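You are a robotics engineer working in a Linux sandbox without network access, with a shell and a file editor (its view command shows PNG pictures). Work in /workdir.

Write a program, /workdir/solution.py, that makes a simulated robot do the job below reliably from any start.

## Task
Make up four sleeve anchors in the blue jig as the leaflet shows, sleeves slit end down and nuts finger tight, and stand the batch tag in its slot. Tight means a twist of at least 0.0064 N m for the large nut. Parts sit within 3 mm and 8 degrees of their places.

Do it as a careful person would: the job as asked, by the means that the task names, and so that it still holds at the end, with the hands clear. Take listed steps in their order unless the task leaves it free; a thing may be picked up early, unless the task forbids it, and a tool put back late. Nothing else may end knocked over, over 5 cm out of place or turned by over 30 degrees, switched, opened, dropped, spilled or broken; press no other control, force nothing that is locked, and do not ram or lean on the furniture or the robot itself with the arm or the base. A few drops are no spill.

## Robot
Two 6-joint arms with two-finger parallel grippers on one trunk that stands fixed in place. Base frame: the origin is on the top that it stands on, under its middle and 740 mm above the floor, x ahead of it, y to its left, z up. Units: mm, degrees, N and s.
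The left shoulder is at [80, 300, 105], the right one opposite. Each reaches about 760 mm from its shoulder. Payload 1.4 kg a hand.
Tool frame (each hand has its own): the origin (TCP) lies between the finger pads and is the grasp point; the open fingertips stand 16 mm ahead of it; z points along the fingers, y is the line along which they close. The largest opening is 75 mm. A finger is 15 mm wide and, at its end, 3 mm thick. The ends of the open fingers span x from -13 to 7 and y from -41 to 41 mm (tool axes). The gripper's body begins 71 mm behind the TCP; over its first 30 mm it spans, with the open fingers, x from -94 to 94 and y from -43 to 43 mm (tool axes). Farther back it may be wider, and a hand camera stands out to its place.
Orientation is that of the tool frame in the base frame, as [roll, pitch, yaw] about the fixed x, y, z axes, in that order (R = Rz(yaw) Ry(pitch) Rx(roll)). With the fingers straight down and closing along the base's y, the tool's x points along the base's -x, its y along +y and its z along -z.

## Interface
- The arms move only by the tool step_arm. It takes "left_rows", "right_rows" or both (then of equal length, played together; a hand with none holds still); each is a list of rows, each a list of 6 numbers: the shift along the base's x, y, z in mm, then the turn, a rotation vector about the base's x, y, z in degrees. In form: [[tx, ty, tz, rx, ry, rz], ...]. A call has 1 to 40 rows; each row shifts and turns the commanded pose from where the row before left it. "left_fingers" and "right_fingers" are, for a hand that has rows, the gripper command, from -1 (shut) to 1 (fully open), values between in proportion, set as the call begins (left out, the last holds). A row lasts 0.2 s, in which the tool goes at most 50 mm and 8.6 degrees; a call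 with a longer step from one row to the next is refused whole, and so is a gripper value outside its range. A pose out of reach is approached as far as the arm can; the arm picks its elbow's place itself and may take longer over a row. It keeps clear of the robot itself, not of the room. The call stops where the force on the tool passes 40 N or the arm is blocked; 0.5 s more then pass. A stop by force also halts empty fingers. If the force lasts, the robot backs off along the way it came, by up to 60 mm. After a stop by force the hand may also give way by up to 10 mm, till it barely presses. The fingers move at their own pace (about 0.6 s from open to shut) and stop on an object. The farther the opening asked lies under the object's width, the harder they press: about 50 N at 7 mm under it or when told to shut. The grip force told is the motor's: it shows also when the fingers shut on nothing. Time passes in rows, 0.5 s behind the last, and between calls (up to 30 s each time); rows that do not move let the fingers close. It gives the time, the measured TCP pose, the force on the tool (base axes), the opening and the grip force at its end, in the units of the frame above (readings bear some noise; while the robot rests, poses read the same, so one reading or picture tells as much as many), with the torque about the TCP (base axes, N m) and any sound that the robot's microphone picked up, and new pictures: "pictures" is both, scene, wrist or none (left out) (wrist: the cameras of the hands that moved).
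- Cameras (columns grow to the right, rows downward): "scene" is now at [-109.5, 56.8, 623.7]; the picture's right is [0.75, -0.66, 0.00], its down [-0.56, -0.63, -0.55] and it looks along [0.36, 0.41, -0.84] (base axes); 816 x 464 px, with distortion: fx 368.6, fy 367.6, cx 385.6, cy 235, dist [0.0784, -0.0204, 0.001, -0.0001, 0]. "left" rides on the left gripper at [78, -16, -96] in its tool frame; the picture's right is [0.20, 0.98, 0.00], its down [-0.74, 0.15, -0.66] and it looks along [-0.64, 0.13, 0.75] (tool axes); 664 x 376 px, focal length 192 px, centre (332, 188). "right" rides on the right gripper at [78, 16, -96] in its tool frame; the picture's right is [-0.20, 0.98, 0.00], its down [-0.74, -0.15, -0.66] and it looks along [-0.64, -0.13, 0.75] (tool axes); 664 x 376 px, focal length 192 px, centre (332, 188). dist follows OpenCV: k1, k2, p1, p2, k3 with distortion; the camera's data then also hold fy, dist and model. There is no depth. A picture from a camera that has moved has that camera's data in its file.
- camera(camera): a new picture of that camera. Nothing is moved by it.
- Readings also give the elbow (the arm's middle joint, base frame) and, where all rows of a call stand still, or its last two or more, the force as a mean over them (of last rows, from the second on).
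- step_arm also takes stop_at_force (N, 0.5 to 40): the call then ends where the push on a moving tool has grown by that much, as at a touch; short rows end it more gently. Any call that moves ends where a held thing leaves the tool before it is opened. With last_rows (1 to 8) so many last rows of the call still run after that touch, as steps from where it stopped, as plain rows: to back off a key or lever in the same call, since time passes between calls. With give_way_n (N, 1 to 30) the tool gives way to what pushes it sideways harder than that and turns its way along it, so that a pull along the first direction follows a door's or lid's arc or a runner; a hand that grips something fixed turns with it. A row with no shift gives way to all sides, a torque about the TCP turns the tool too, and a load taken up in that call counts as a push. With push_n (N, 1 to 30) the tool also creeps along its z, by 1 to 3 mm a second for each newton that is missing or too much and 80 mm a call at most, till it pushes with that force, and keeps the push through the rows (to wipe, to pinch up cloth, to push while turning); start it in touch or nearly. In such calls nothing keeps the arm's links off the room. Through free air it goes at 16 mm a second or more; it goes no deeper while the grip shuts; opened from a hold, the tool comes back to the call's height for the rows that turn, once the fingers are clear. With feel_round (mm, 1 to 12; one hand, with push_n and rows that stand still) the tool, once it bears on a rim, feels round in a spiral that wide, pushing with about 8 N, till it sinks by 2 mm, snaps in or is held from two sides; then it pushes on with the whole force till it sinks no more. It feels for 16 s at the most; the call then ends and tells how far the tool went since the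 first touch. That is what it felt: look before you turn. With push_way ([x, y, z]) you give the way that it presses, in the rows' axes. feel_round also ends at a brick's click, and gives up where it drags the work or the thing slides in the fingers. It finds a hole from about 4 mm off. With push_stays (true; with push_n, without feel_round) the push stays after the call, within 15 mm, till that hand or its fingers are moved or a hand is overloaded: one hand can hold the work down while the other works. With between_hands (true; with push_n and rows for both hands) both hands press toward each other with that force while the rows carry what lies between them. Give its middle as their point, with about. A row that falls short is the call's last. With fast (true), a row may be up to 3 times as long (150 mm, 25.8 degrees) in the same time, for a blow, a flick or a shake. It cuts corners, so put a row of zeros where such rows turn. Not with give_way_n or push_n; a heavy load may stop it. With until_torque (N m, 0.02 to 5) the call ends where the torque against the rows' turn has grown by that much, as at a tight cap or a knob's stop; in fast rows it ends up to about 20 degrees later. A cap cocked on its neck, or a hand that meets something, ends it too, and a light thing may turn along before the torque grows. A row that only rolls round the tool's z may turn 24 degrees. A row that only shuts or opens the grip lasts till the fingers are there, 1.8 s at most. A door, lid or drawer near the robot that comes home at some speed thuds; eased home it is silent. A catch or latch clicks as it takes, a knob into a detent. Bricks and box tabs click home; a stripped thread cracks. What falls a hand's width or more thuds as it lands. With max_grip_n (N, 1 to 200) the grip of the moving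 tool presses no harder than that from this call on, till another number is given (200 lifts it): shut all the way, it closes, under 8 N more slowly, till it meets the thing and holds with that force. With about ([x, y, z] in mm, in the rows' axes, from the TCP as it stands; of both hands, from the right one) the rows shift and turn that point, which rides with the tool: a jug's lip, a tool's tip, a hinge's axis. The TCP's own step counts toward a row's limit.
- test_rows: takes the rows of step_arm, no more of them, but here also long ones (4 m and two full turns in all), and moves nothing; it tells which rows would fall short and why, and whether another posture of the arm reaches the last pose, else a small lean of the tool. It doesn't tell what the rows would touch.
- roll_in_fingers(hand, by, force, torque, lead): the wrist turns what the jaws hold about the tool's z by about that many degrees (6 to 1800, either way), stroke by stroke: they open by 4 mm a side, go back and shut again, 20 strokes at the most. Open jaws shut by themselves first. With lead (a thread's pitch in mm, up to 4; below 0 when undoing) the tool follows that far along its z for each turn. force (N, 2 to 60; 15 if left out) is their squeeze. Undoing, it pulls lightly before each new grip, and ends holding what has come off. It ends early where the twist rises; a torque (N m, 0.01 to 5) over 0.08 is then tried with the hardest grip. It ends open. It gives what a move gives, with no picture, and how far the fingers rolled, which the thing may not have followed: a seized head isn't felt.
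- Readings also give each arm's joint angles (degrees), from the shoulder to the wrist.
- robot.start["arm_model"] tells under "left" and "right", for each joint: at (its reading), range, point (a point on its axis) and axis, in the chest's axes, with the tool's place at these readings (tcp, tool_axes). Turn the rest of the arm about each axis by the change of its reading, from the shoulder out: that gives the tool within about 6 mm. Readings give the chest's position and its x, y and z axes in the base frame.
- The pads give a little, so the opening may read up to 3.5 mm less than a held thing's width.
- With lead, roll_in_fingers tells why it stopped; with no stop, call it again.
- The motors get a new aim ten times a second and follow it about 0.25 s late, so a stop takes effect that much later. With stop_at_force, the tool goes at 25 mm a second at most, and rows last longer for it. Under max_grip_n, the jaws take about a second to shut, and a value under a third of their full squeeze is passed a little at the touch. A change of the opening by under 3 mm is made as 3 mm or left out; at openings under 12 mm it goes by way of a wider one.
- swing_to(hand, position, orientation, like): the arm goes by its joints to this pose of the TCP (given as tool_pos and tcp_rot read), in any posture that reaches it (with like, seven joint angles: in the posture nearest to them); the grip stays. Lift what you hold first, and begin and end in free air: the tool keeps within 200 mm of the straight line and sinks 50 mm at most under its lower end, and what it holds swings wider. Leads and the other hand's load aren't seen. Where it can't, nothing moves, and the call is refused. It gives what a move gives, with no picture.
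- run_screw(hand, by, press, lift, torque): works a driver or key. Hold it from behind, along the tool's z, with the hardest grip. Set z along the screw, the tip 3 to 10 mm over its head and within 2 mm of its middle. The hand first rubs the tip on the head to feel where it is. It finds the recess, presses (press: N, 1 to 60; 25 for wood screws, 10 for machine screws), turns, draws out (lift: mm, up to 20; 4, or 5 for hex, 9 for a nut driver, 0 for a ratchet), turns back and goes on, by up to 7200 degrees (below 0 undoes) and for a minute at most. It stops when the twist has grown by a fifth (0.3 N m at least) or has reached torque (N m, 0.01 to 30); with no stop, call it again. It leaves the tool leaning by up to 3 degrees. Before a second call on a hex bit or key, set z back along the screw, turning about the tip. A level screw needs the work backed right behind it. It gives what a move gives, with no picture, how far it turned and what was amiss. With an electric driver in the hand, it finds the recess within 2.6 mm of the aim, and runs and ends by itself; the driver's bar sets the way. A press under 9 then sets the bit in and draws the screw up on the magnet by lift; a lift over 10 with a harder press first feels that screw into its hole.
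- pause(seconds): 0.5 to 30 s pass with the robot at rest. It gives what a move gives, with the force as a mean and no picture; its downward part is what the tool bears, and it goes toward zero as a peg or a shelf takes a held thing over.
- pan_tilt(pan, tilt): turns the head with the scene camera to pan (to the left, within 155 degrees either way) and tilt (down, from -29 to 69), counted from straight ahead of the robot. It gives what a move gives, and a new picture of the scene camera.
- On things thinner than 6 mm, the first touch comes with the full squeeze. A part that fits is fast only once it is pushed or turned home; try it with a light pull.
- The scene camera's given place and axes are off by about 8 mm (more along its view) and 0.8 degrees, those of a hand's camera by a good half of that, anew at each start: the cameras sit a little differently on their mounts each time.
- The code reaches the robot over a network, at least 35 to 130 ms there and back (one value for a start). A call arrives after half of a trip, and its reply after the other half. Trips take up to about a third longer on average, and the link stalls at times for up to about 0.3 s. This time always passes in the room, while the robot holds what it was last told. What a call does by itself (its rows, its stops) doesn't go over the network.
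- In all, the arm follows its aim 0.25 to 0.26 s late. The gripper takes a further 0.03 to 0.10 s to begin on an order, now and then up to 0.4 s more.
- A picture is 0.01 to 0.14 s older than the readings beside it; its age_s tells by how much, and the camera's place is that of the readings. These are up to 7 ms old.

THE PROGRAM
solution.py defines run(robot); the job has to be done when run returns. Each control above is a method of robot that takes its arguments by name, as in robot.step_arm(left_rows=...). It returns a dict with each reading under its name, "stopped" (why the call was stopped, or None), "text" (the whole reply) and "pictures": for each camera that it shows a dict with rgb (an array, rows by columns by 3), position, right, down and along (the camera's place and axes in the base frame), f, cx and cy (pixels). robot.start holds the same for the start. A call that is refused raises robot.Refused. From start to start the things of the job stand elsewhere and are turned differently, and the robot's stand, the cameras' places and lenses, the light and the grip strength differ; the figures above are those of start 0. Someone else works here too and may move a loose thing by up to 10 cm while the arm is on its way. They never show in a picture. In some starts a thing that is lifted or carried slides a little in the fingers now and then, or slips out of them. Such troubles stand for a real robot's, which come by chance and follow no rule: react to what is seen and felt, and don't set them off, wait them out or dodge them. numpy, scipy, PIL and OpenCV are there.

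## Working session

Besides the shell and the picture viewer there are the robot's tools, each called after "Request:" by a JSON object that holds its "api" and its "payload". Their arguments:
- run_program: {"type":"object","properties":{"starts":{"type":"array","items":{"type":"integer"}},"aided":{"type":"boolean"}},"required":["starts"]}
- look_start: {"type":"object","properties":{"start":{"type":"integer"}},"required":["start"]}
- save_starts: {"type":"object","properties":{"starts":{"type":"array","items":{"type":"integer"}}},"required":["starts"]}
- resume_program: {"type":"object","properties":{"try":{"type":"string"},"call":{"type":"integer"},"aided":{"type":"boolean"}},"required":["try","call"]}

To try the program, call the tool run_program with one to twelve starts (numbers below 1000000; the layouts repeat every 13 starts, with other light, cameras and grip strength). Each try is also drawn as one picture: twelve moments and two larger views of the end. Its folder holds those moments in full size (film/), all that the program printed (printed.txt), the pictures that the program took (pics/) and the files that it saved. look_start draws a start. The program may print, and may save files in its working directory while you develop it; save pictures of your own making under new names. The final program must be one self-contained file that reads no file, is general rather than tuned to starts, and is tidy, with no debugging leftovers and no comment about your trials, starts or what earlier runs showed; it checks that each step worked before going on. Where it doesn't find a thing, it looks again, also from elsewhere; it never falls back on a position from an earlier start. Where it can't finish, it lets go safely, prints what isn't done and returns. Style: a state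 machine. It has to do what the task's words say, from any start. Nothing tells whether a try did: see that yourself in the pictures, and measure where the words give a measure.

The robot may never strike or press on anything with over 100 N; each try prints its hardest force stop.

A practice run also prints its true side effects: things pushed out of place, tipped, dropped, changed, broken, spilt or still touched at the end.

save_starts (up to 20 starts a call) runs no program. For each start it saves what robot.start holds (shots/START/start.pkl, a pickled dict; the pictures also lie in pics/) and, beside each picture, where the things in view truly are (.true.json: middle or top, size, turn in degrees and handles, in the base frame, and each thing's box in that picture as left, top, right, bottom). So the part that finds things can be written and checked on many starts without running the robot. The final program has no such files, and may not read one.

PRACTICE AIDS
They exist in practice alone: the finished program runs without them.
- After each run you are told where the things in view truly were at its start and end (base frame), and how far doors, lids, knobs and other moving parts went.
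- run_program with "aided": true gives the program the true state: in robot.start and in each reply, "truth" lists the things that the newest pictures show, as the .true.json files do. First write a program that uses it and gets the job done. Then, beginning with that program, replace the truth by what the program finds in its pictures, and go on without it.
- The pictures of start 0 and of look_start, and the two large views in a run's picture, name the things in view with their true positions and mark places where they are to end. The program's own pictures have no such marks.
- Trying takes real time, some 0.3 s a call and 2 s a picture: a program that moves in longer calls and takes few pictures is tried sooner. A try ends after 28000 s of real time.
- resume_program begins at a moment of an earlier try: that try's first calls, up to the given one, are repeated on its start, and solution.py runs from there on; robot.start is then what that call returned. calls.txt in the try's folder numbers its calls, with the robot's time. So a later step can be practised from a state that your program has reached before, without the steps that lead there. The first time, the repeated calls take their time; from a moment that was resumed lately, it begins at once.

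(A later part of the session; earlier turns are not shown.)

```bash
cd /workdir; cat src/h_job.py
```

```text
# ---------------------------------------------------------------- the job

ANCHORS = [(0, HOLES[k]) for k in (2, 1, 3, 0)]
ORDER = [(kind, place) for kind in STACK for place in ANCHORS] + [(TAG, tuple(SLOT.mean(0)[:2]))]
FIRST_LOOK = {"jig": (170, 0), "rack": (260, -55), "board": (260, 65)}        # distance and bearing
JIG_VIEWS = ((-10, 150, 0, -50), (0, 150, 0, 45), (0, 190, 22, 20), (10, 150, 0, 0))
TOUR = [*product([200], (-80, -30, 20, 70)), *product([360], range(-80, 96, 25))]       # distances and bearings
NUDGES = [np.zeros(2)] + [radius * point[:2] for radius, count in ((1.5, 4), (3.2, 8))
                          for point in circle(0, 0, 0, 1, count)[0]]
SEEN = {"bolt": 0.42, "sleeve": 0.33, "washer": 0.42, "tag": 0.44}            # share of its outline that must be found
PULL = 14              # mm by which a started nut is lifted to try it
TIGHT = 0.0064         # N m

Site = namedtuple("Site", "block place mouth seat")                           # where a held part is to go


class GiveUp(Exception):
    """This step cannot be done."""


class Job:
    """The state machine. Each state is a method that returns the next one."""

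    def __init__(self, robot):
        self.arm, self.stock = Arm(robot), Stock()
        self.world = World(self.arm)
        self.hand = Hand(self.arm, self.world, self.stock)
        self.eye = Eye(self.hand)
        self.todo, self.failures, self.false_starts, self.tight = list(ORDER), 0, 0, False
        self.kind = self.place = None                  # the step in hand
        self.block = self.part = self.spot = None      # the part's pose in a block; no spot if it has gone astray
        self.grip = self.lean = None                   # the tool's pose in the part's frame
        self.site = self.turn = None                   # where the part goes next, and from which side
        self.nudge, self.hunt, self.lay_by, self.winder = np.zeros(2), None, None, None

    def run(self):
        state = self.survey
        while state:
            note(state.__name__.upper(), self.kind and self.kind.name, self.place, 't', self.arm.reply['time'])  # dev
            try:
                state = state()
            except Dropped:
                note('DROPPED', self.arm.reply['stopped'])  # dev
                state = self.lost
            except (Stopped, self.arm.robot.Refused) as why:
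                note('STOPPED', why)  # dev
                self.failures += 1
                state = self.recover
            except GiveUp as why:
                note('GIVEUP', why)  # dev
                print(f"Stopping: {why}.")
                state = self.finish

    # ------------------------------------------------------------ finding things

    def survey(self):
        hand = self.hand
        hand.travel(hand.overlook(260, 0))
        self.seek("jig")
        for (bearing, *view), fingers in zip(JIG_VIEWS, (0.3, 0.3, 0, 0)):
            middle = self.world.place("jig")[:3, 3]
            hand.travel(hand.polar(np.clip(hand.radius(middle) + 15, 170, 200), hand.bearing(middle) + bearing, *view),
                        left_fingers=fingers, look=True)
            self.eye.look("jig", 'survey')
        self.seek("board")
        self.seek("rack")
        return self.choose

    def seek(self, block):
        """Look for a block from one place after another."""
        hand, (radius, bearing) = self.hand, FIRST_LOOK[block]
        if block in self.world.found:
            bearing = hand.bearing(self.world.place(block)[:3, 3])
        for offset in (0, -30, 30, -60, 60, -90, 90):
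            for distance in (radius, 190, 320) if abs(bearing + offset) < 110 else ():
                hand.travel(hand.overlook(distance, bearing + offset), look=True)
                self.eye.look(None, 'seek')
                if self.eye.find(block):
                    return
        raise GiveUp(f"the {block} was not found")

    def choose(self):
        if not self.todo:
            return self.finish
        self.kind, self.place = self.todo[0]
        if not self.stock.kept[self.kind.name]:
            raise GiveUp(f"no {self.kind.name} is left")
        holder = self.world.place(self.kind.holder)
        self.spot = min(self.stock.kept[self.kind.name], key=lambda spot: self.hand.radius(apply(holder, [*spot, 0])))
        self.block, self.part = self.kind.holder, pose(*self.spot, self.kind.foot, rz=90)
        return self.approach

    # ------------------------------------------------------------ taking a part

    def target(self):
        """Pose of the part that is to be taken."""
        return self.world.place(self.block) @ self.part

    def approach(self):
        hand, eye, kind = self.hand, self.eye, self.kind
        middle = self.world.place(kind.holder)[:3, 3]
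        radius = np.clip(hand.radius(middle) - 55, 200, 310)
        hand.travel(hand.polar(radius, hand.bearing(middle), 165, 12), left_fingers=kind.opening / 37.5 - 1, look=True)
        eye.look(None, kind.name + ' watch')
        if not eye.find(kind.holder):
            self.seek(kind.holder)
        return self.reach

    def clear_of(self, grip, part):
        """The pose from which the open fingers come down round the part."""
        top = apply(part, self.kind.bulk.corners)[:, 2].max()
        return pose(*unit([0, 0, 1] - grip[:3, 1] * grip[2, 1]) * max(26, top + 24 - grip[2, 3])) @ grip

    def grips(self, holds):
        """Poses of the tool round the part that touch nothing else, each with its lean; the handiest first."""
        hand, kind, part, astray = self.hand, self.kind, self.target(), self.spot is None
        middle, period = apply(part, [0, 0, kind.length / 2]), {"nut": 60, "tag": 180}.get(kind.name)
        balls, bearing = hand.obstacles(middle, 45 if kind is TAG else 14), hand.bearing(middle)
        if not period:
            part = facing(part, [*unit(middle[:2] - hand.foot), -100])
        for margin in (6, 1):
            for ahead, height, lean in holds:
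                hold = hand_pose([ahead, 0, height], 0, lean)
                options = [part @ pose(rz=yaw) @ hold for yaw in range(0, 360, period or 20)]
                turns = [abs(wrap(heading(grip[:2, 1]) - 90 - bearing)) for grip in options]
                for turn, grip in sorted(zip(turns, options), key=lambda option: option[0]):
                    short = max(0, 0.3 - hand.headroom(jaws(kind.opening), grip))
                    grip = pose(z=short) @ grip
                    if turn < (105 if astray or period else 65) and short < (3 if kind is NUT else 11) \
                            and abs(grip[2, 1]) < 0.3 and hand.fits_in(grip, kind.opening, balls, margin):
                        yield grip, lean

    def plan_grip(self):
        """Choose a grip with which the arm can lift the part and fit it, or else stand a stray rod in the rack."""
        hand, kind, part = self.hand, self.kind, self.target()
        sites = [Site("jig", self.place, kind.mouth, kind.seat)]
        if kind.rod and not self.spot:
            free = {*BOLT.spots, *SLEEVE.spots} - {*self.stock.kept["bolt"], *self.stock.kept["sleeve"]}
            sites += [Site("rack", spot, 34, kind.foot) for spot in kind.spots if spot in free]
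        for self.site, room in product(sites, (10 + 3 * min(self.failures, 3), 3)):
            for grip, self.lean in self.grips(kind.holds(self.spot is None)):
                lifted = pose(z=kind.lift - kind.foot) @ grip if self.spot else self.clear_of(grip, part)
                if hand.allows([lifted, grip], room) and self.plan_turn(in_jaws(inv(grip) @ part), room / 2):
                    note('    grip lean', self.lean, self.site.block, 'turn', wrap(heading(grip[:2, 1]) - 90 - hand.bearing(grip[:3, 3])), 'r', hand.radius(grip[:3, 3]), 'at', (inv(part) @ grip)[:3, 3])  # dev
                    self.grip, self.lay_by = inv(part) @ grip, None
                    return True
        return kind.rod and self.spot is None and self.plan_lay_by()

    def plan_lay_by(self):
        """Choose a grip across a rod that lies awkwardly, and a free place to lay it down the right way round."""
        hand, kind, part = self.hand, self.kind, self.target()
        balls, middle = hand.obstacles(), pose(z=kind.length / 2)
        places = [hand.polar(radius, bearing, kind.bulk.radius + 1, 0, turn) @ pose(ry=-90) @ inv(middle)
                  for bearing in (0, 15, -15, 30, -30, -45) for radius in (250, 215) for turn in (85, -85)]
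        places = [X for X in places if hand.gap([kind.bulk], X, balls * [1, 1, 0, 1]) > 28]
        holds = [(0, kind.length * share, lean) for lean in (90, -90, 75, -75, 105, -105, 60, -60, -120, 120)
                 for share in (0.5, 0.7, 0.3)]
        for grip, self.lean in self.grips(holds):
            if hand.allows([self.clear_of(grip, part), grip], 3):
                self.grip = inv(part) @ grip
                for self.lay_by in places:
                    down = self.lay_by @ self.grip
                    if hand.headroom(HOUSING + jaws(kind.opening), down) > -2 and hand.allows([pose(z=30) @ down, down], 5):
                        note('    lay by', self.lean, apply(self.lay_by, [0, 0, kind.length / 2]), self.lay_by[:3, 2])  # dev
                        return True
        return False

    def locate(self):
        """Measure a nut, which lies loose, or a part that has gone astray. Returns whether it is there."""
        kind = self.kind
        if kind is not NUT and self.spot:
            return True
        guesses = [self.part @ pose(rz=a) for a in range(-30, 30, 5)] if kind is NUT else [self.part]
        fit, seen = self.eye.measure(kind, self.block, guesses, shift=0.7 if self.spot else 2)
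        note(f'    locate {fit.score:.2f}/{fit.count}', six(inv(self.part) @ seen), truth_at(self, kind, apply(self.target(), [0, 0, kind.length / 2])))  # dev
        if fit.score > 0.33:
            seen[2, 3] = self.part[2, 3]
            self.part = self.part @ pose(rz=six(inv(self.part) @ seen)[5] * (kind is NUT))
            self.part[:3, 3] = seen[:3, 3]
        return fit.score > 0.25

    def reach(self):
        hand, kind = self.hand, self.kind
        for _ in range(2 if kind is NUT else 1):
            if not self.plan_grip():
                raise GiveUp(f"the {kind.name} is out of reach")
            grip = self.target() @ self.grip
            above = self.clear_of(grip, self.target())
            hand.travel(hand.highest(above, 6) if hand.joints(above) is not None else hand.highest(grip, 60),
                        left_fingers=kind.opening / 37.5 - 1, look=True)
            if self.eye.look(self.block, kind.name + ' above') < 0.42 and self.spot:
                return self.retry
            if not self.locate():
                return self.missing
        return self.take

    def take(self):
        hand, kind = self.hand, self.kind
        hand.slide(pose(z=4) @ self.target() @ self.grip, step=8, stop_at_force=15)
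        hand.settle(self.target() @ self.grip, within=0.8, tries=2)
        self.eye.look(self.block, kind.name + ' around')
        if not self.locate() and kind.rod:
            return self.missing
        hand.settle(self.target() @ self.grip, within=0.9, tries=3)
        flat = kind is WASHER and not self.spot and hand.headroom(self.world.fingers(), self.target() @ self.grip) < 0.5
        if flat:
            hand.slide(pose(z=-3.5) @ self.target() @ self.grip, free=False)
        hand.set_fingers(0, rest=5, max_grip_n=200)
        if not kind.widths[0] < self.arm.width < kind.widths[1]:
            note('    BAD WIDTH', self.arm.width)  # dev
            hand.set_fingers(kind.opening)
            return self.missing
        hand.kind, hand.taken = kind, in_jaws(inv(self.grip) if flat else inv(self.world.tool()) @ self.target())
        hand.held, leaning = hand.taken, 3 < tilt(self.target()) < 87
        hand.doubt = spread_about(inv(hand.held)[2, 3], (0.6, 0.25, 1) if self.spot else (1.2, 0.25, 1 + kind.rod),
                                  (0.4, 4 if leaning else 1.5, 2 if kind is NUT else 0.1))
        if self.spot:
            self.stock.kept[kind.name].remove(self.spot)
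        return self.lift

    def lift(self):
        hand, kind, part = self.hand, self.kind, self.target()
        way = part[:3, 2] if kind.rod and tilt(part) < 45 else np.array([0, 0, 1])
        clear = pose(*way * min(32, kind.lift - kind.foot)) @ self.world.tool()
        if hand.joints(clear, 0.5) is not None:
            hand.slide(clear, step=6, free=False, rest=0)
        wish = max(kind.lift, kind.mouth) + 20 - hand.part()[2, 3]
        hand.slide(hand.highest(self.world.tool(), max(0, wish)), step=20, look=True)
        self.eye.look(None, kind.name + ' lifted')
        self.eye.gauge()
        return self.carry

    # ------------------------------------------------------------ fitting it

    def over(self, z, out=0, held=None):
        """The tool's pose that holds the part upright with its foot at that height over its place."""
        hand, block = self.hand, self.world.place(self.site.block)
        point = apply(block, [*self.site.place + self.nudge, z])
        point[:2] += out * unit(point[:2] - hand.foot)
        return pose(*point, rz=heading(block[:2, 0]) + self.turn) @ inv(hand.held if held is None else held)

    def plan_turn(self, held, room):
        """Choose from which side the hand comes to the site. Returns whether it can from any."""
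        hand, kind, site, block = self.hand, self.kind, self.site, self.world.place(self.site.block)
        point = apply(block, [*site.place, 0])
        ahead = wrap(hand.bearing(point) - heading(block[:2, 0]))
        if kind is TAG:
            turns = sorted((90, -90), key=lambda turn: abs(turn - ahead))
        elif kind is NUT:
            turns = ahead + np.array([30, 50, 70])
        else:
            sides = (42, -46, 30, 56, -60, 75, -75) if ahead < 2 else (-46, 42, -60, 56, 30, -75, 75)
            turns = ahead + np.array((0,) * int(self.lean < 14) + sides + (15, -25, 0, 90, -90))
        balls = hand.obstacles(point, 40 if kind is TAG else 15)
        for self.turn in turns:
            high, low = (self.over(z, held=held) for z in (site.mouth + 16, site.seat - 5))
            if hand.fits_in(pose(z=5) @ low, kind.opening, balls, 3) and hand.allows([high, low], room):
                note('    turn', self.turn - ahead, 'room', room, 'r', hand.radius(point))  # dev
                return True
        return False

    def carry(self):
        hand, kind, site, self.nudge = self.hand, self.kind, self.site, np.zeros(2)
        if self.lay_by is not None:
            return self.lay_down
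        if not any(self.plan_turn(held, room) for held in (hand.held, hand.taken) for room in (10, 5, 0)):
            raise GiveUp(f"the place of the {kind.name} is out of reach")
        near = next((T for T in (self.over(site.mouth + 15, out) for out in (55, 25)) if hand.joints(T, 2.5) is not None),
                    self.over(site.mouth + 15))
< truncated lines 272-305 >
...site.mouth - 4:
                return self.seat
        return self.retry

    def seat(self):
        hand, kind, site, entered = self.hand, self.kind, self.site, self.nudge
        stages = {60, 42, 37, 33} if kind is SLEEVE else set()
        stages |= set(site.seat + np.array([10, 3, -1, -5, -10, -15, -20]))
        foot = self.lower(sorted((z for z in stages if z < hand.part()[2, 3] - 3), reverse=True))
        for nudge in NUDGES[1:5]:
            if foot > site.seat + 2.5:
                self.nudge = entered + nudge
                foot = self.lower([foot - 5, site.seat - 5])
        note('    seated', foot, site.seat)  # dev
        self.nudge = entered
        hand.slide(self.over(foot), free=False, rest=0)
        return self.let_go()

    def let_go(self):
        """Open the fingers with the part at its site. Returns the next state."""
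        hand, kind, site = self.hand, self.kind, self.site
        hand.kind = None
        (self.stock.fitted if site.block == "jig" else self.stock.kept)[kind.name].append(site.place)
        hand.set_fingers(kind.opening)
        if site.block == "jig":
            return self.check
        self.spot = site.place
        hand.rise()
        return self.choose

    def inspect(self):
        """Look at the part just fitted, from up to three sides. Returns its pose in the jig if it is there."""
        hand, kind, jig = self.hand, self.kind, self.world.place("jig")
        hand.rise(110 if kind is TAG else 142)
        turns = [pose()]
        views = [None] + [hand.polar(max(hand.radius(self.axis()), 150), hand.bearing(self.axis()), 146, 8, turn)
                          for turn in (-40, 40)]
        if kind is TAG:
            turns = [pose(z=28, rx=a) @ pose(z=-28, rz=-90) for a in range(-24, 25, 4)]
            views = [hand_pose(apply(jig, [*np.add(self.place, shift), 100]), heading(jig[:2, 0]) + turn, lean)
                     for *shift, turn, lean in ((0, 0, 0, 12), (20, 20, -35, 0), (45, 25, -40, 0), (70, 0, 0, 0))]
        hiding = {"bolt": [(23, 35)], "sleeve": [(23, 35), (6, 108)], "washer": [(6, 108)]}.get(kind.name, [])
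        around = [Rod(0, 0, radius, -kind.seat, top - kind.seat, "") for radius, top in hiding]
        guesses, found = [[pose(*self.place, kind.seat + z) @ turn for z in np.arange(*heights, 1.5) for turn in turns]
                          for heights in ((-2, 5), (7, 20))], []
        for view in views:
            if view is not None:
                if hand.radius(view[:3, 3]) < 120 or not hand.allows([view], 10):
                    continue
                hand.visit(view)
            self.eye.look("jig", kind.name + ' check')
            low, raised = (self.eye.measure(kind, "jig", group, around) for group in guesses)
            fit, seen = raised if raised[0].score > low[0].score + 0.06 else low
            note(f'    inspect {fit.score:.2f}/{fit.count}', six(seen) - [*self.place, kind.seat, 0, 0, 0], truth_at(self, kind, apply(self.world.place('jig'), [*self.place, kind.seat + 20])))  # dev
            if fit.score > SEEN[kind.name]:
                found.append(seen)
                if self.seated(seen):
                    break
        return min(found, key=lambda seen: seen[2, 3], default=None)

    def seated(self, seen):
        return seen[2, 3] < self.kind.seat + 6 and tilt(seen) < 8

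    def check(self):
        """Is the part at its place, and all the way down?"""
        self.block, self.part, self.spot = "jig", pose(*self.place, self.kind.seat), None
        if self.kind is NUT:
            return self.check_nut
        seen = self.inspect()
        if seen is None:
            return self.not_there
        self.part = seen
        return self.judge

    def not_there(self):
        self.stock.fitted[self.kind.name].remove(self.place)
        return self.missing

    def judge(self):
        if self.seated(self.part):
            return self.advance
        note('    REFIT')  # dev
        self.stock.fitted[self.kind.name].remove(self.place)
        self.count_failure()
        return self.reach

    def advance(self):
        self.hand.rise(110 if self.kind is TAG else 142)
        self.todo.pop(0)
        self.failures, self.false_starts, self.tight = 0, 0, False
        return self.choose

    # ------------------------------------------------------------ running a nut down

    def axis(self):
        return apply(self.world.place("jig"), [*self.place, 0])[:2]

    def set_on(self):
        """Set the nut squarely on the bolt's end."""
        hand, mouth, self.nudge = self.hand, NUT.mouth, NUDGES[self.false_starts]
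        for _ in range(4):
            hand.slide(self.over(mouth + 4), step=5, rest=0)
            hand.settle(self.over(mouth + 4), hand.held[:3, 3])
            foot = self.lower(mouth + np.array([2, 0, -2, -5, -8]))
            if norm((hand.part() - self.over(foot) @ hand.held)[:2, 3]) < 1.2:
                break
            note('    HOP')  # dev
        return self.start_thread if abs(foot - mouth) < 4 else self.retry

    def twirl(self, by, z):
        """Turn the held nut about the bolt, aiming its foot at that height."""
        path = []
        for self.turn in self.turn + np.linspace(0, by, 11)[1:]:
            path.append(self.hand.joints(self.over(z), 0.3))
        self.hand.follow(path, free=False, fast=True)

    def has_caught(self):
        """Lift the nut a little. If it has caught the thread, the washer is seen to come up with it."""
        self.hand.slide(self.over(NUT.mouth + PULL), step=5, free=False, look=True)
        self.eye.look("jig", 'pull')
        guesses = [pose(*self.place, WASHER.seat + z) for z in np.arange(-1.5, PULL + 2, 1.5)]
        fit, seen = self.eye.measure(WASHER, "jig", guesses, [Rod(0, 0, 6, -90, 13, "")])
        note(f'    pull {fit.score:.2f}/{fit.count} risen', self.hand.part()[2, 3] - NUT.mouth, 'washer', seen[2, 3] - WASHER.seat, truth_at(self, WASHER, apply(self.world.place('jig'), [*self.place, 100])))  # dev
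        return seen[2, 3] > WASHER.seat + PULL / 2

    def start_thread(self):
        foot = self.hand.part()[2, 3]
        with suppress(Stopped):
            self.twirl(-120, foot - 4.3)
            if self.false_starts < 4 and not self.has_caught():
                self.false_starts += 1
                self.twirl(120, NUT.mouth + PULL)
                return self.set_on
            self.hand.slide(self.over(foot - 0.6), step=5, free=False, rest=0)
        return self.let_go()

    def check_nut(self):
        self.hand.rise()
        self.eye.look("jig", 'nut check')
        self.winder = Winder(self.hand, self.axis())
        if self.winder.stands_high():
            self.tight = False
            return self.run_down
        return self.advance if self.tight else self.tighten

    def run_down(self):
        winder = self.winder
        self.count_failure()
        winder.go(winder.GRIP)
        for stroke in range(winder.STROKES):
            if not winder.turn(4 if stroke < 2 else 1, 20):
                return self.not_there
            winder.let_go()
            winder.turn_back()
        return self.check_nut

    def tighten(self):
        """Turn on with the nut pressed down, until the twist that it takes is well over what is asked."""
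        winder, twists = self.winder, []
        self.count_failure()
        winder.go(winder.GRIP)
        while not self.tight and len(twists) < 8:
            if not winder.turn(10, 200):
                return self.not_there
            loaded = self.hand.twist(8)
            winder.ease()
            winder.let_go()
            twists.append(loaded - self.hand.twist(8))
            self.tight = len(twists) > 3 and np.mean(twists[-4:]) > 2 * TIGHT
            note('    twist', loaded * 100, twists[-1] * 100)  # dev
            winder.turn_back()
        return self.check_nut

    # ------------------------------------------------------------ a part that has gone astray

    def lost(self):
        """The part has slipped from the fingers. Over its place, it may have fallen into it."""
        hand = self.hand
        self.block, self.part, self.spot = "jig", inv(self.world.place("jig")) @ hand.part(), None
        hand.kind = None
        if self.site.block == "jig" and norm(self.part[:2, 3] - self.place) < 15:
            return self.let_go()
        hand.set_fingers(self.kind.opening)
        return self.missing

    def missing(self):
        """The part is not where it was thought to be."""
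        self.count_failure()
        if self.spot:
            self.stock.kept[self.kind.name].remove(self.spot)
        self.spot, self.hunt = None, Search(self.world, self.kind, apply(self.target(), [0, 0, self.kind.length / 2]))
        self.hand.rise()
        return self.search

    def sight(self, point, distances):
        """Look at a point from three sides, each time from the first of these distances that will do."""
        hand, balls, sightings = self.hand, self.hand.obstacles(), []
        for turns in ((60, 35), (0, 15), (-60, -35)):
            views = (hand_pose(point, hand.bearing(point) + turn, lean) @ pose(x=-aside, z=-distance)
                     for turn in turns for distance in distances for lean, aside in ((25, 8), (10, 10), (0, 30), (40, 0)))
            view = next((T for T in views if hand.clearance(T, balls) > 18 and in_front(T) and hand.allows([T], 10)), None)
            if view is not None:
                hand.visit(view, left_fingers=-0.2)
                sightings.append(self.eye.sighting(self.kind))
        self.hunt.sightings += sightings
        return sightings

    def areas(self):
        """The middles of the patches of table that are searched, beginning where the part last was."""
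        last = self.hunt.near * [1, 1, 0]
        others = [apply(self.world.place(self.kind.holder), [x, 0, 0]) for x in (-80, 80)]
        others += [self.hand.polar(radius, bearing, 0)[:3, 3] for radius, bearing in TOUR]
        return [last, *sorted(others, key=lambda point: norm(point - last))]

    def search(self):
        """Look over one area after another, and take a close look at what may be the part."""
        hunt, kind = self.hunt, self.kind
        for k, area in enumerate(self.areas()):
            note('    area', area)  # dev
            wide = self.sight(area + [0, 0, 15], (180, 150, 120, 90))
            if not wide:
                continue
            if self.fell_back(wide):
                return self.choose
            for point in chain(self.holes_under(area) if k == 0 else (), hunt.likeliest(wide)):
                close = self.sight(point, (60, 90, 120, 150))
                part = hunt.examine(point, close or wide)
                note('    truth', [(t['centre'], t['yaw'], t['tilt']) for t in self.arm.reply.get('truth', []) if t['name'] == NAMES[self.kind.name] and point is not None and norm(np.array(t['centre']) - point) < 45])  # dev
                if part is not None:
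                    return self.found(part)
        raise GiveUp(f"a {kind.name} has gone astray and was not found")

    def free_spots(self):
        """The poses that the part has in the empty spots of its holder."""
        kind, holder = self.kind, self.world.place(self.kind.holder)
        return {spot: holder @ pose(*spot, kind.foot, rz=90) for spot in kind.spots if spot not in self.stock.kept[kind.name]}

    def holes_under(self, point):
        """Where a rod's middle is if it has dropped back into a hole of the rack near that point."""
        return [apply(part, [0, 0, self.kind.length / 2]) for part in self.free_spots().values()
                if self.kind.rod and norm(part[:2, 3] - point[:2]) < 28]

    def fell_back(self, sightings):
        """Whether the part stands in its holder again; if so, it is entered there."""
        for spot, part in self.free_spots().items():
            if self.kind is not NUT and self.hunt.stands_at(part, sightings):
                note('    FELL BACK', spot)  # dev
                self.stock.kept[self.kind.name].append(spot)
                return True
        return False

    def lay_down(self):
        self.part = inv(self.world.place(self.block)) @ self.lay_by
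        self.put_back()
        return self.missing

    def found(self, part):
        self.block = min(BLOCKS, key=lambda block: norm(self.world.place(block)[:3, 3] - part[:3, 3]))
        if norm(part[:2, 3] - self.axis()) < 4 and tilt(part) < 8 and part[2, 3] > self.kind.seat - 6:
            self.block = "jig"
            self.stock.fitted[self.kind.name].append(self.place)
        self.part = inv(self.world.place(self.block)) @ part
        if self.place not in self.stock.fitted[self.kind.name]:
            return self.reach
        return self.check_nut if self.kind is NUT else self.judge

    # ------------------------------------------------------------ other troubles, and the end

    def count_failure(self):
        self.failures += 1
        if self.failures > 10:
            raise GiveUp(f"the {self.kind.name} could not be fitted" if self.kind else "the arm is blocked")

    def retry(self):
        self.count_failure()
        return self.recover

    def recover(self):
        """Back off, and take the step up again where it can be."""
        if self.failures > 10:
            self.count_failure()
        hand = self.hand
        if hand.kind:
            hand.rise(self.world.tool()[2, 3] + max(10, self.site.mouth + 15 - hand.part()[2, 3]))
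            return self.carry
        if self.kind is None:
            return self.survey
        hand.set_fingers(self.kind.opening)
        hand.rise()
        if self.place in self.stock.fitted[self.kind.name]:
            return self.check
        return self.choose if self.spot else self.missing

    def put_back(self):
        """Set the held part down where it was taken."""
        hand = self.hand
        grip = self.target() @ self.grip @ hand.taken @ inv(hand.held)
        grip = pose(z=max(0, -hand.headroom(self.world.fingers(), grip))) @ grip
        hand.travel(hand.highest(grip, self.kind.lift - self.kind.foot if self.spot else 40))
        try:
            hand.slide(grip, step=5, stop_at_force=8)
        finally:
            hand.kind = None
            hand.set_fingers(self.kind.opening)

    def finish(self):
        hand = self.hand
        for kind, place in self.todo:
            print(f"Not done: the {kind.name} at {place[1]:.0f} mm along the jig.")
        steps = [hand.rise, lambda: hand.travel(hand.polar(290, 0, 185, 15), look=True)]
        for step in [self.put_back] * bool(hand.kind) + steps:
            try:
                step()
            except (Stopped, Dropped, self.arm.robot.Refused) as why:
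                print(f"While clearing the hand away: {why!r}")
        self.eye.look("jig", 'end')  # dev


def run(robot):
    robot = Spy(robot)  # dev
    try:  # dev
        Job(robot).run()  # dev
    finally:  # dev
        dump()  # dev
    return  # dev
    Job(robot).run()
```

```bash
cd /workdir; cat src/g_search.py; cat dev/x12.py
```

```text
# ---------------------------------------------------------------- stray parts

def halves(radius, z):
    points, along = circle(0, 0, z, radius, 10)
    return [(points[k:k + 5], along[k:k + 5]) for k in (0, 5)]


# What a stray part is looked for by, about its middle and with x towards the camera: groups of edges that must
# all be seen, and points that have its colour.
SKETCHES = {
    "bolt": ([line([0, y, -50], [0, y, 50], 10) for y in (5.8, -5.8)], line([0, 0, -50], [0, 0, 50], 6)[0]),
    "sleeve": ([line([0, y, -38], [0, y, 38], 10) for y in (8, -8)], line([0, 0, -36], [0, 0, 36], 6)[0]),
    "washer": (halves(11.9, 1) + [circle(0, 0, 1, 6.6, 10)], circle(0, 0, 1, 9.2, 6)[0]),
    "nut": ([circle(0, 0, 5, 5.8, 10), circle(0, 0, 4, 10, 10)], circle(0, 0, 5, 8, 6)[0]),
    "tag": ([line([-25, 0, z], [25, 0, z], 5) for z in (28, -28)] + [line([x, 0, -28], [x, 0, 28], 5) for x in (25, -25)],
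            np.array([[x, 0, z] for x in (-21, 0, 21) for z in (-24, 24)], float))}


class Sighting:
    """A picture reduced to the edges that the known things do not explain."""

    def __init__(self, picture, world, stock, kind):
        self.picture, self.kind, self.back = picture, kind, inv(world.camera())
        known, foreign = copy(picture), picture.green < -0.06
        for block in BLOCKS:
            shapes, view = stock.shapes(block), world.view(block, world.x)
            foreign &= picture.silhouette(shapes, view) == 0
            known.cover([shape for shape in shapes if isinstance(shape, (Rod, Screen))], view, 1)
            for u, v in picture.visible(shapes, view)[1]:
                cv2.circle(known.clear, (round(u), round(v)), 2, 0, -1)
        known.clear *= ~self.bulky(foreign, world.camera())
        slope = cv2.Sobel(picture.smooth, -1, 1, 0) + 1j * cv2.Sobel(picture.smooth, -1, 0, 1)
        doubled = (slope ** 2).sum(2) / 64
        doubled *= np.clip((abs(doubled) ** 0.5 - 2.5) / 7, 0, 1) / (abs(doubled) + 1e-6)
        metal = (picture.green < -0.06) & (picture.warm > -0.1) & (picture.light > -1.1)
        colour = picture.green > 0.1 if kind is TAG else metal
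        layers = np.dstack([doubled.real, doubled.imag, np.ones_like(colour), colour])
        self.layers = np.float32(layers * known.clear[..., None])
        self.lure = self.layers[..., 3] * cv2.GaussianBlur(np.float32(abs(doubled) * known.clear), (0, 0), 3) ** 2

    def spots(self, heights, random):
        """Points at these heights that lie on something unexplained in the picture."""
        chance = np.float64(self.lure.ravel()) + 1e-6
        v, u = np.unravel_index(random.choice(chance.size, len(heights), p=chance / chance.sum()), self.lure.shape)
        uv = np.c_[u, v] + random.normal(0, 2, (len(u), 2))
        rays = np.c_[(uv - self.picture.centre) / self.picture.f, np.ones(len(u))] @ self.back[:3, :3]
        eye = inv(self.back)[:3, 3]
        return eye + rays * ((eye[2] - heights) / np.maximum(-rays[:, 2], 0.3))[:, None]

    def bulky(self, foreign, camera):
        """The pixels in and about patches that are too broad to be a part."""
        v, u = np.indices(foreign.shape)
        rays = np.dstack([(np.dstack([u, v]) - self.picture.centre) / self.picture.f, np.ones(u.shape)])
        millimetres = camera[2, 3] / np.maximum(-rays @ camera[2, :3], 0.05) / self.picture.f
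        core = cv2.distanceTransform(np.uint8(foreign), cv2.DIST_L2, 3) * millimetres > 15
        return cv2.distanceTransform(np.uint8(~core), cv2.DIST_L2, 3) < 20 / millimetres + 2

    def blur(self, pixels):
        self.map = cv2.GaussianBlur(self.layers, (0, 0), pixels)
        self.gain = (1 + (pixels / 1.6) ** 2) ** 0.5

    def support(self, middles, axes, sides):
        """How much speaks for the part at each of many poses; nothing where they are hidden."""
        edges, inside = SKETCHES[self.kind.name]
        R = np.float32(self.back[:3, :3].T)
        middles, axes = middles @ R + np.float32(self.back[:3, 3]), axes @ R
        sides = sides @ R if self.kind is TAG else unit(np.cross(middles, axes))
        frames = np.stack([np.cross(sides, axes), sides, axes], 1)

        def read(points):
            seen = np.float32(points) @ frames + middles[:, None]
            rays = seen[..., :2] / np.maximum(seen[..., 2:], 1)
            return rays, self.picture.sample(self.map, rays * self.picture.f + self.picture.centre, cv2.BORDER_CONSTANT)

        groups = []
        for points, along in edges:
            (rays, value), along = read(points), np.float32(along) @ frames
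            u, v = np.moveaxis(along[..., :2] - rays * along[..., 2:], -1, 0)
            edge = (value[..., 0] * (v * v - u * u) - value[..., 1] * 2 * u * v) / (u * u + v * v + 0.02)
            groups.append((np.minimum(self.gain * edge, value[..., 2]) - 0.25 * value[..., 2]).mean(1))
        value = read(inside)[1]
        return (np.min(groups, 0) + np.mean(groups, 0)) / 2 + 0.7 * (value[..., 3] - 0.9 * value[..., 2]).mean(1)


class Search:
    """Finds the pose of a stray part by trying very many and breeding the best."""

    # for each round: the pictures' blur, how many poses are kept, and by how much they are varied
    ROUNDS = (2.5, 3000, 2.5), (2, 1000, 2), (1.5, 300, 1.2), (1, 100, 0.7), (0.7, 30, 0.4), (0.7, 1, 0)

    def __init__(self, world, kind, near):
        self.world, self.kind, self.near, self.random = world, kind, near, np.random.default_rng(0)
        self.sightings, self.ruled_out = [], []

    def resting(self, middles, axes, sides):
        """Height at which the part's middle comes to rest when it is turned that way."""
        wide = self.kind.bulk.corners[:, 0].max()
        steps = np.linspace(-0.5, 0.5, 7 if self.kind.length > 50 else 2) * self.kind.length
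        points = middles[:, None] + axes[:, None] * steps[:, None]
        below = wide * (abs(np.cross(sides, axes)[:, 2]) if self.kind is TAG else np.sqrt(1.000001 - axes[:, 2] ** 2))
        return (self.world.ground(points, 3 * self.kind.rod) - axes[:, 2:] * steps).max(1) + below

    def scatter(self, count, sightings, near=None):
        """Poses on what the pictures show, or about a place: half of them lying or standing plainly."""
        random, rod = self.random, self.kind.rod
        plain = random.choice([0, 90], count, p=(0.3, 0.7) if rod else (0.6, 0.4) if self.kind is TAG else (1, 0))
        lean = np.radians(np.where(random.random(count) < 0.5, plain, random.uniform(0, 90 if rod else 45, count)))
        way = random.uniform(0, 2 * np.pi, count)
        axes = np.c_[np.sin(lean) * np.cos(way), np.sin(lean) * np.sin(way), np.cos(lean)]
        sides = np.cross(np.c_[-np.sin(way), np.cos(way), np.zeros(count)], axes)
        if near is None:
            heights = random.choice([3, 3, 17, 30], count) + self.kind.length / 2 * axes[:, 2]
            shares = np.array_split(heights, len(sightings))
            middles = np.vstack([seen.spots(z, random) for seen, z in zip(sightings, shares)])
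        else:
            middles = near + random.normal(0, 1, (count, 3)) * random.choice([5, 12], (count, 1))
        sunk = self.depth(middles, axes) * random.uniform(0, 1.3, count).clip(0, 1)
        middles[:, 2] = self.resting(middles, axes, sides) - sunk
        return np.float32([middles, axes, sides])

    def depth(self, middles, axes):
        """How far a rod may be sunk in a hole under its foot."""
        depth = np.zeros(len(middles))
        if self.kind.rod:
            feet = middles - axes * np.sign(axes[:, 2:]) * (self.kind.length / 2 - 15)
            for block, spots in (("rack", BOLT.spots + SLEEVE.spots), ("jig", [(0, y) for y in HOLES])):
                for hole in apply(self.world.place(block), [[*spot, 0] for spot in spots]):
                    depth[(norm(feet[:, :2] - hole[:2], axis=1) < 12) & (abs(axes[:, 2]) > 0.7)] = 26
        return depth

    def vary(self, poses, size):
        middles, axes, sides = poses
        shift, turn, roll = self.random.normal(0, size, poses.shape)
        axes = unit(axes + turn * 1.5 / max(self.kind.length, 20))
        sides = unit(np.cross(np.cross(axes, sides + roll / 30), axes))
        return np.float32([middles + shift + axes * roll[:, :1] * self.kind.length / 40, axes, sides])

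    def scores(self, poses, sightings):
        """Mean support in the pictures, less a toll for floating, sinking in and leaning."""
        total = np.zeros(poses.shape[1])
        for k in range(0, len(total), 10000):
            total[k:k + 10000] = sum(sighting.support(*poses[:, k:k + 10000]) for sighting in sightings)
        afloat, upright = poses[0, :, 2] - self.resting(*poses), abs(poses[1, :, 2])
        toll = 0.03 * np.maximum(0, afloat - 12) + 0.1 * np.maximum(0, -afloat - 3 - self.depth(*poses[:2]))
        toll += 0.01 * np.maximum(0, norm(poses[0, :, :2] - self.world.arm.chain.foot, axis=1) - 560)
        askew = np.sqrt(1.000001 - upright ** 2)
        if self.kind in (WASHER, NUT):
            toll += 0.5 * askew * (1 + 2 * (upright < 0.7))
        else:
            toll += 1.5 * askew * upright * (self.world.ground(poses[0], self.kind.length / 2) == 0)
        for middle in self.ruled_out:
            toll += 9 * (norm(poses[0] - middle, axis=1) < 20)
        return total - toll

    def breed(self, poses, sightings):
        """The likeliest pose of the part's middle, and how much speaks for it."""
        for blur, count, size in self.ROUNDS:
            for sighting in sightings:
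                sighting.blur(blur)
            scores = self.scores(poses, sightings)
            kept = poses[:, np.argsort(-scores)[:count]]
            poses = np.concatenate([kept] + [self.vary(kept, size) for _ in range(30)], 1)
        middle, axis, side = kept[:, 0]
        return frame([np.cross(side, axis), side, axis], middle), scores.max()

    def likeliest(self, sightings):
        """Up to three places that look like the part in these pictures, each sought once the last is ruled out."""
        for _ in range(3):
            middle, score = self.breed(self.scatter(200000, sightings), sightings)
            note('    likeliest', middle[:3, 3], tilt(middle), score)  # dev
            if score < 0.35:
                return
            yield middle[:3, 3]

    def polish(self, guess, spread, sightings):
        """Fit the outline in several pictures at once. Returns the pose and the fits."""
        part, unsure = guess, spread_about(self.kind.length / 2, (0.8,) * 3, (0.3,) * 3)
        shapes = self.kind.outline + self.world.burying(guess)
        for _ in range(3):
            hessian = inv(spread)
            pull = hessian @ six(inv(part) @ guess)
            fits = [seen.picture.fit(shapes, seen.back @ part, spread + unsure) for seen in sightings]
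            for seen, fit in zip(sightings, fits):
                weight = fit.hessian @ inv(np.eye(6) + unsure @ fit.hessian)
                hessian, pull = hessian + weight, pull + weight @ six(inv(seen.back @ part) @ fit.pose)
            part = part @ pose(*np.linalg.solve(hessian, pull))
        return part, fits

    @staticmethod
    def share(fits):
        """The share of the outline that was found in all these fits."""
        return sum(fit.score * fit.count for fit in fits) / max(1, sum(fit.count for fit in fits))

    def stands_at(self, part, sightings):
        """Whether the pictures show the part at that very pose."""
        fits = self.polish(part, spread_about(0, (0.7,) * 3, (0.5,) * 3), sightings)[1]
        note('    stands_at', part[:3, 3], self.share(fits))  # dev
        return self.share(fits) > (0.33 if self.kind.rod else 0.5)

    def examine(self, near, sightings):
        """The pose of the part's foot from close pictures of a place; None if the part is not there."""
        kind = self.kind
        middle, support = self.breed(self.scatter(60000, sightings, near), sightings)
        middle = middle @ pose(rx=180 * (tilt(middle) > 90))
        axis, lying = middle[:3, 2], kind.rod and tilt(middle) > 75
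        if lying:
            axis = unit(axis * [1, 1, 0])
        elif tilt(middle) < (3 if kind.rod else 14):
            axis = np.array([0, 0, 1.0])
        side = unit(np.cross(axis, middle[:3, 0]))
        level = frame([np.cross(side, axis), side, axis], middle[:3, 3])
        rest = self.resting(level[None, :3, 3], axis[None], side[None])[0]
        settled = axis[2] in (0, 1) and abs(level[2, 3] - rest) < 6
        if settled:
            middle, middle[2, 3] = level, rest
        middle = middle if kind is TAG else facing(middle, [0.01, 0, -1])
        spread = spread_about(kind.length / 2, (1 if settled and lying else 2, 2, 1 if settled and not lying else 2),
                              (3 if lying or not settled else 0.3, 0.3 if settled else 3, 2))
        variants = [pose(rx=flip) @ pose(z=z) for flip in (0, 180)[:1 + (tilt(middle) > 55)] for z in (-6, -3, 0, 3, 6)] \
            if kind.rod else [pose(rz=a) for a in range(0, 60 if kind is NUT else 1, 10)]
        options = [self.polish(middle @ variant @ pose(z=-kind.length / 2), spread, sightings) for variant in variants]
        part, fits = max(options, key=lambda option: sum(map(worth, option[1])))
        if kind is SLEEVE and tilt(middle) > 55:
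            note('    slit', self.slit(part), self.slit(part @ pose(z=kind.length, rx=180)))  # dev
            part = max(part, part @ pose(z=kind.length, rx=180), key=self.slit)
        note('    examine', apply(part, [0, 0, kind.length / 2]), 'axis', part[:3, 2], 'settled', settled, 'support', support / 3, [f'{f.score:.2f}/{f.count}' for f in fits])  # dev
        if support / 3 + self.share(fits) > 0.62:
            return part
        self.ruled_out.append(middle[:3, 3])
        return None

    def slit(self, sleeve):
        """How clearly a dark line runs up from the sleeve's foot to a dark spot."""
        best = 0.0
        for seen in self.sightings:
            T = seen.back @ sleeve
            a, z = np.meshgrid(np.radians(heading(inv(T)[:2, 3]) + np.arange(-70, 71, 7)), np.arange(5.0, 72))
            uv = seen.picture.project(apply(T, np.dstack([8 * np.cos(a), 8 * np.sin(a), z])))
            if seen.picture.sample(seen.picture.clear, uv, cv2.BORDER_CONSTANT).min() > 0.5:
                light = seen.picture.sample(seen.picture.light, uv)
                darker = (light[::-1] - light)[:26, 2:-2].mean(0)
                spot = (light[29:36].mean(0) - light[21:29].min(0)).max()
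                best = max(best, (darker - np.median(darker)).max() + spot / 2)
        return best

# resume a try at a moment of trouble: (run with the start's log, steps done, state)
CASES={'103':('034_start103',1),'100':('034_start100',13)}
Job.check_nut = Job.advance
def run(robot):
    name=open('/workdir/dev/case.txt').read().split()[0]; src,done=CASES[name]
    first=pickle.load(open(f'/workdir/runs/{src}/log.pkl','rb'))[0]['reply']
    r=robot.step_arm(left_rows=[[0]*6]*4,left_fingers=1,pictures='wrist')
    robot.start=dict(r,**{k:first[k] for k in ('arm_model','chest position')})
    robot=Spy(robot); J=Job(robot)
    try:
        for kind,place in ORDER[:done]: J.stock.fitted[kind.name].append(place)
        for kind in STACK:
            if len(J.stock.fitted[kind.name])==4: J.stock.kept[kind.name]=[]
        J.survey(); J.todo=ORDER[done:done+1]; kind=J.todo[0][0]
        for _ in J.stock.fitted[kind.name]:
            J.choose(); J.stock.kept[kind.name].remove(J.spot)
        J.choose(); J.approach(); J.survey=J.missing
        J.run()
    finally: dump()
```

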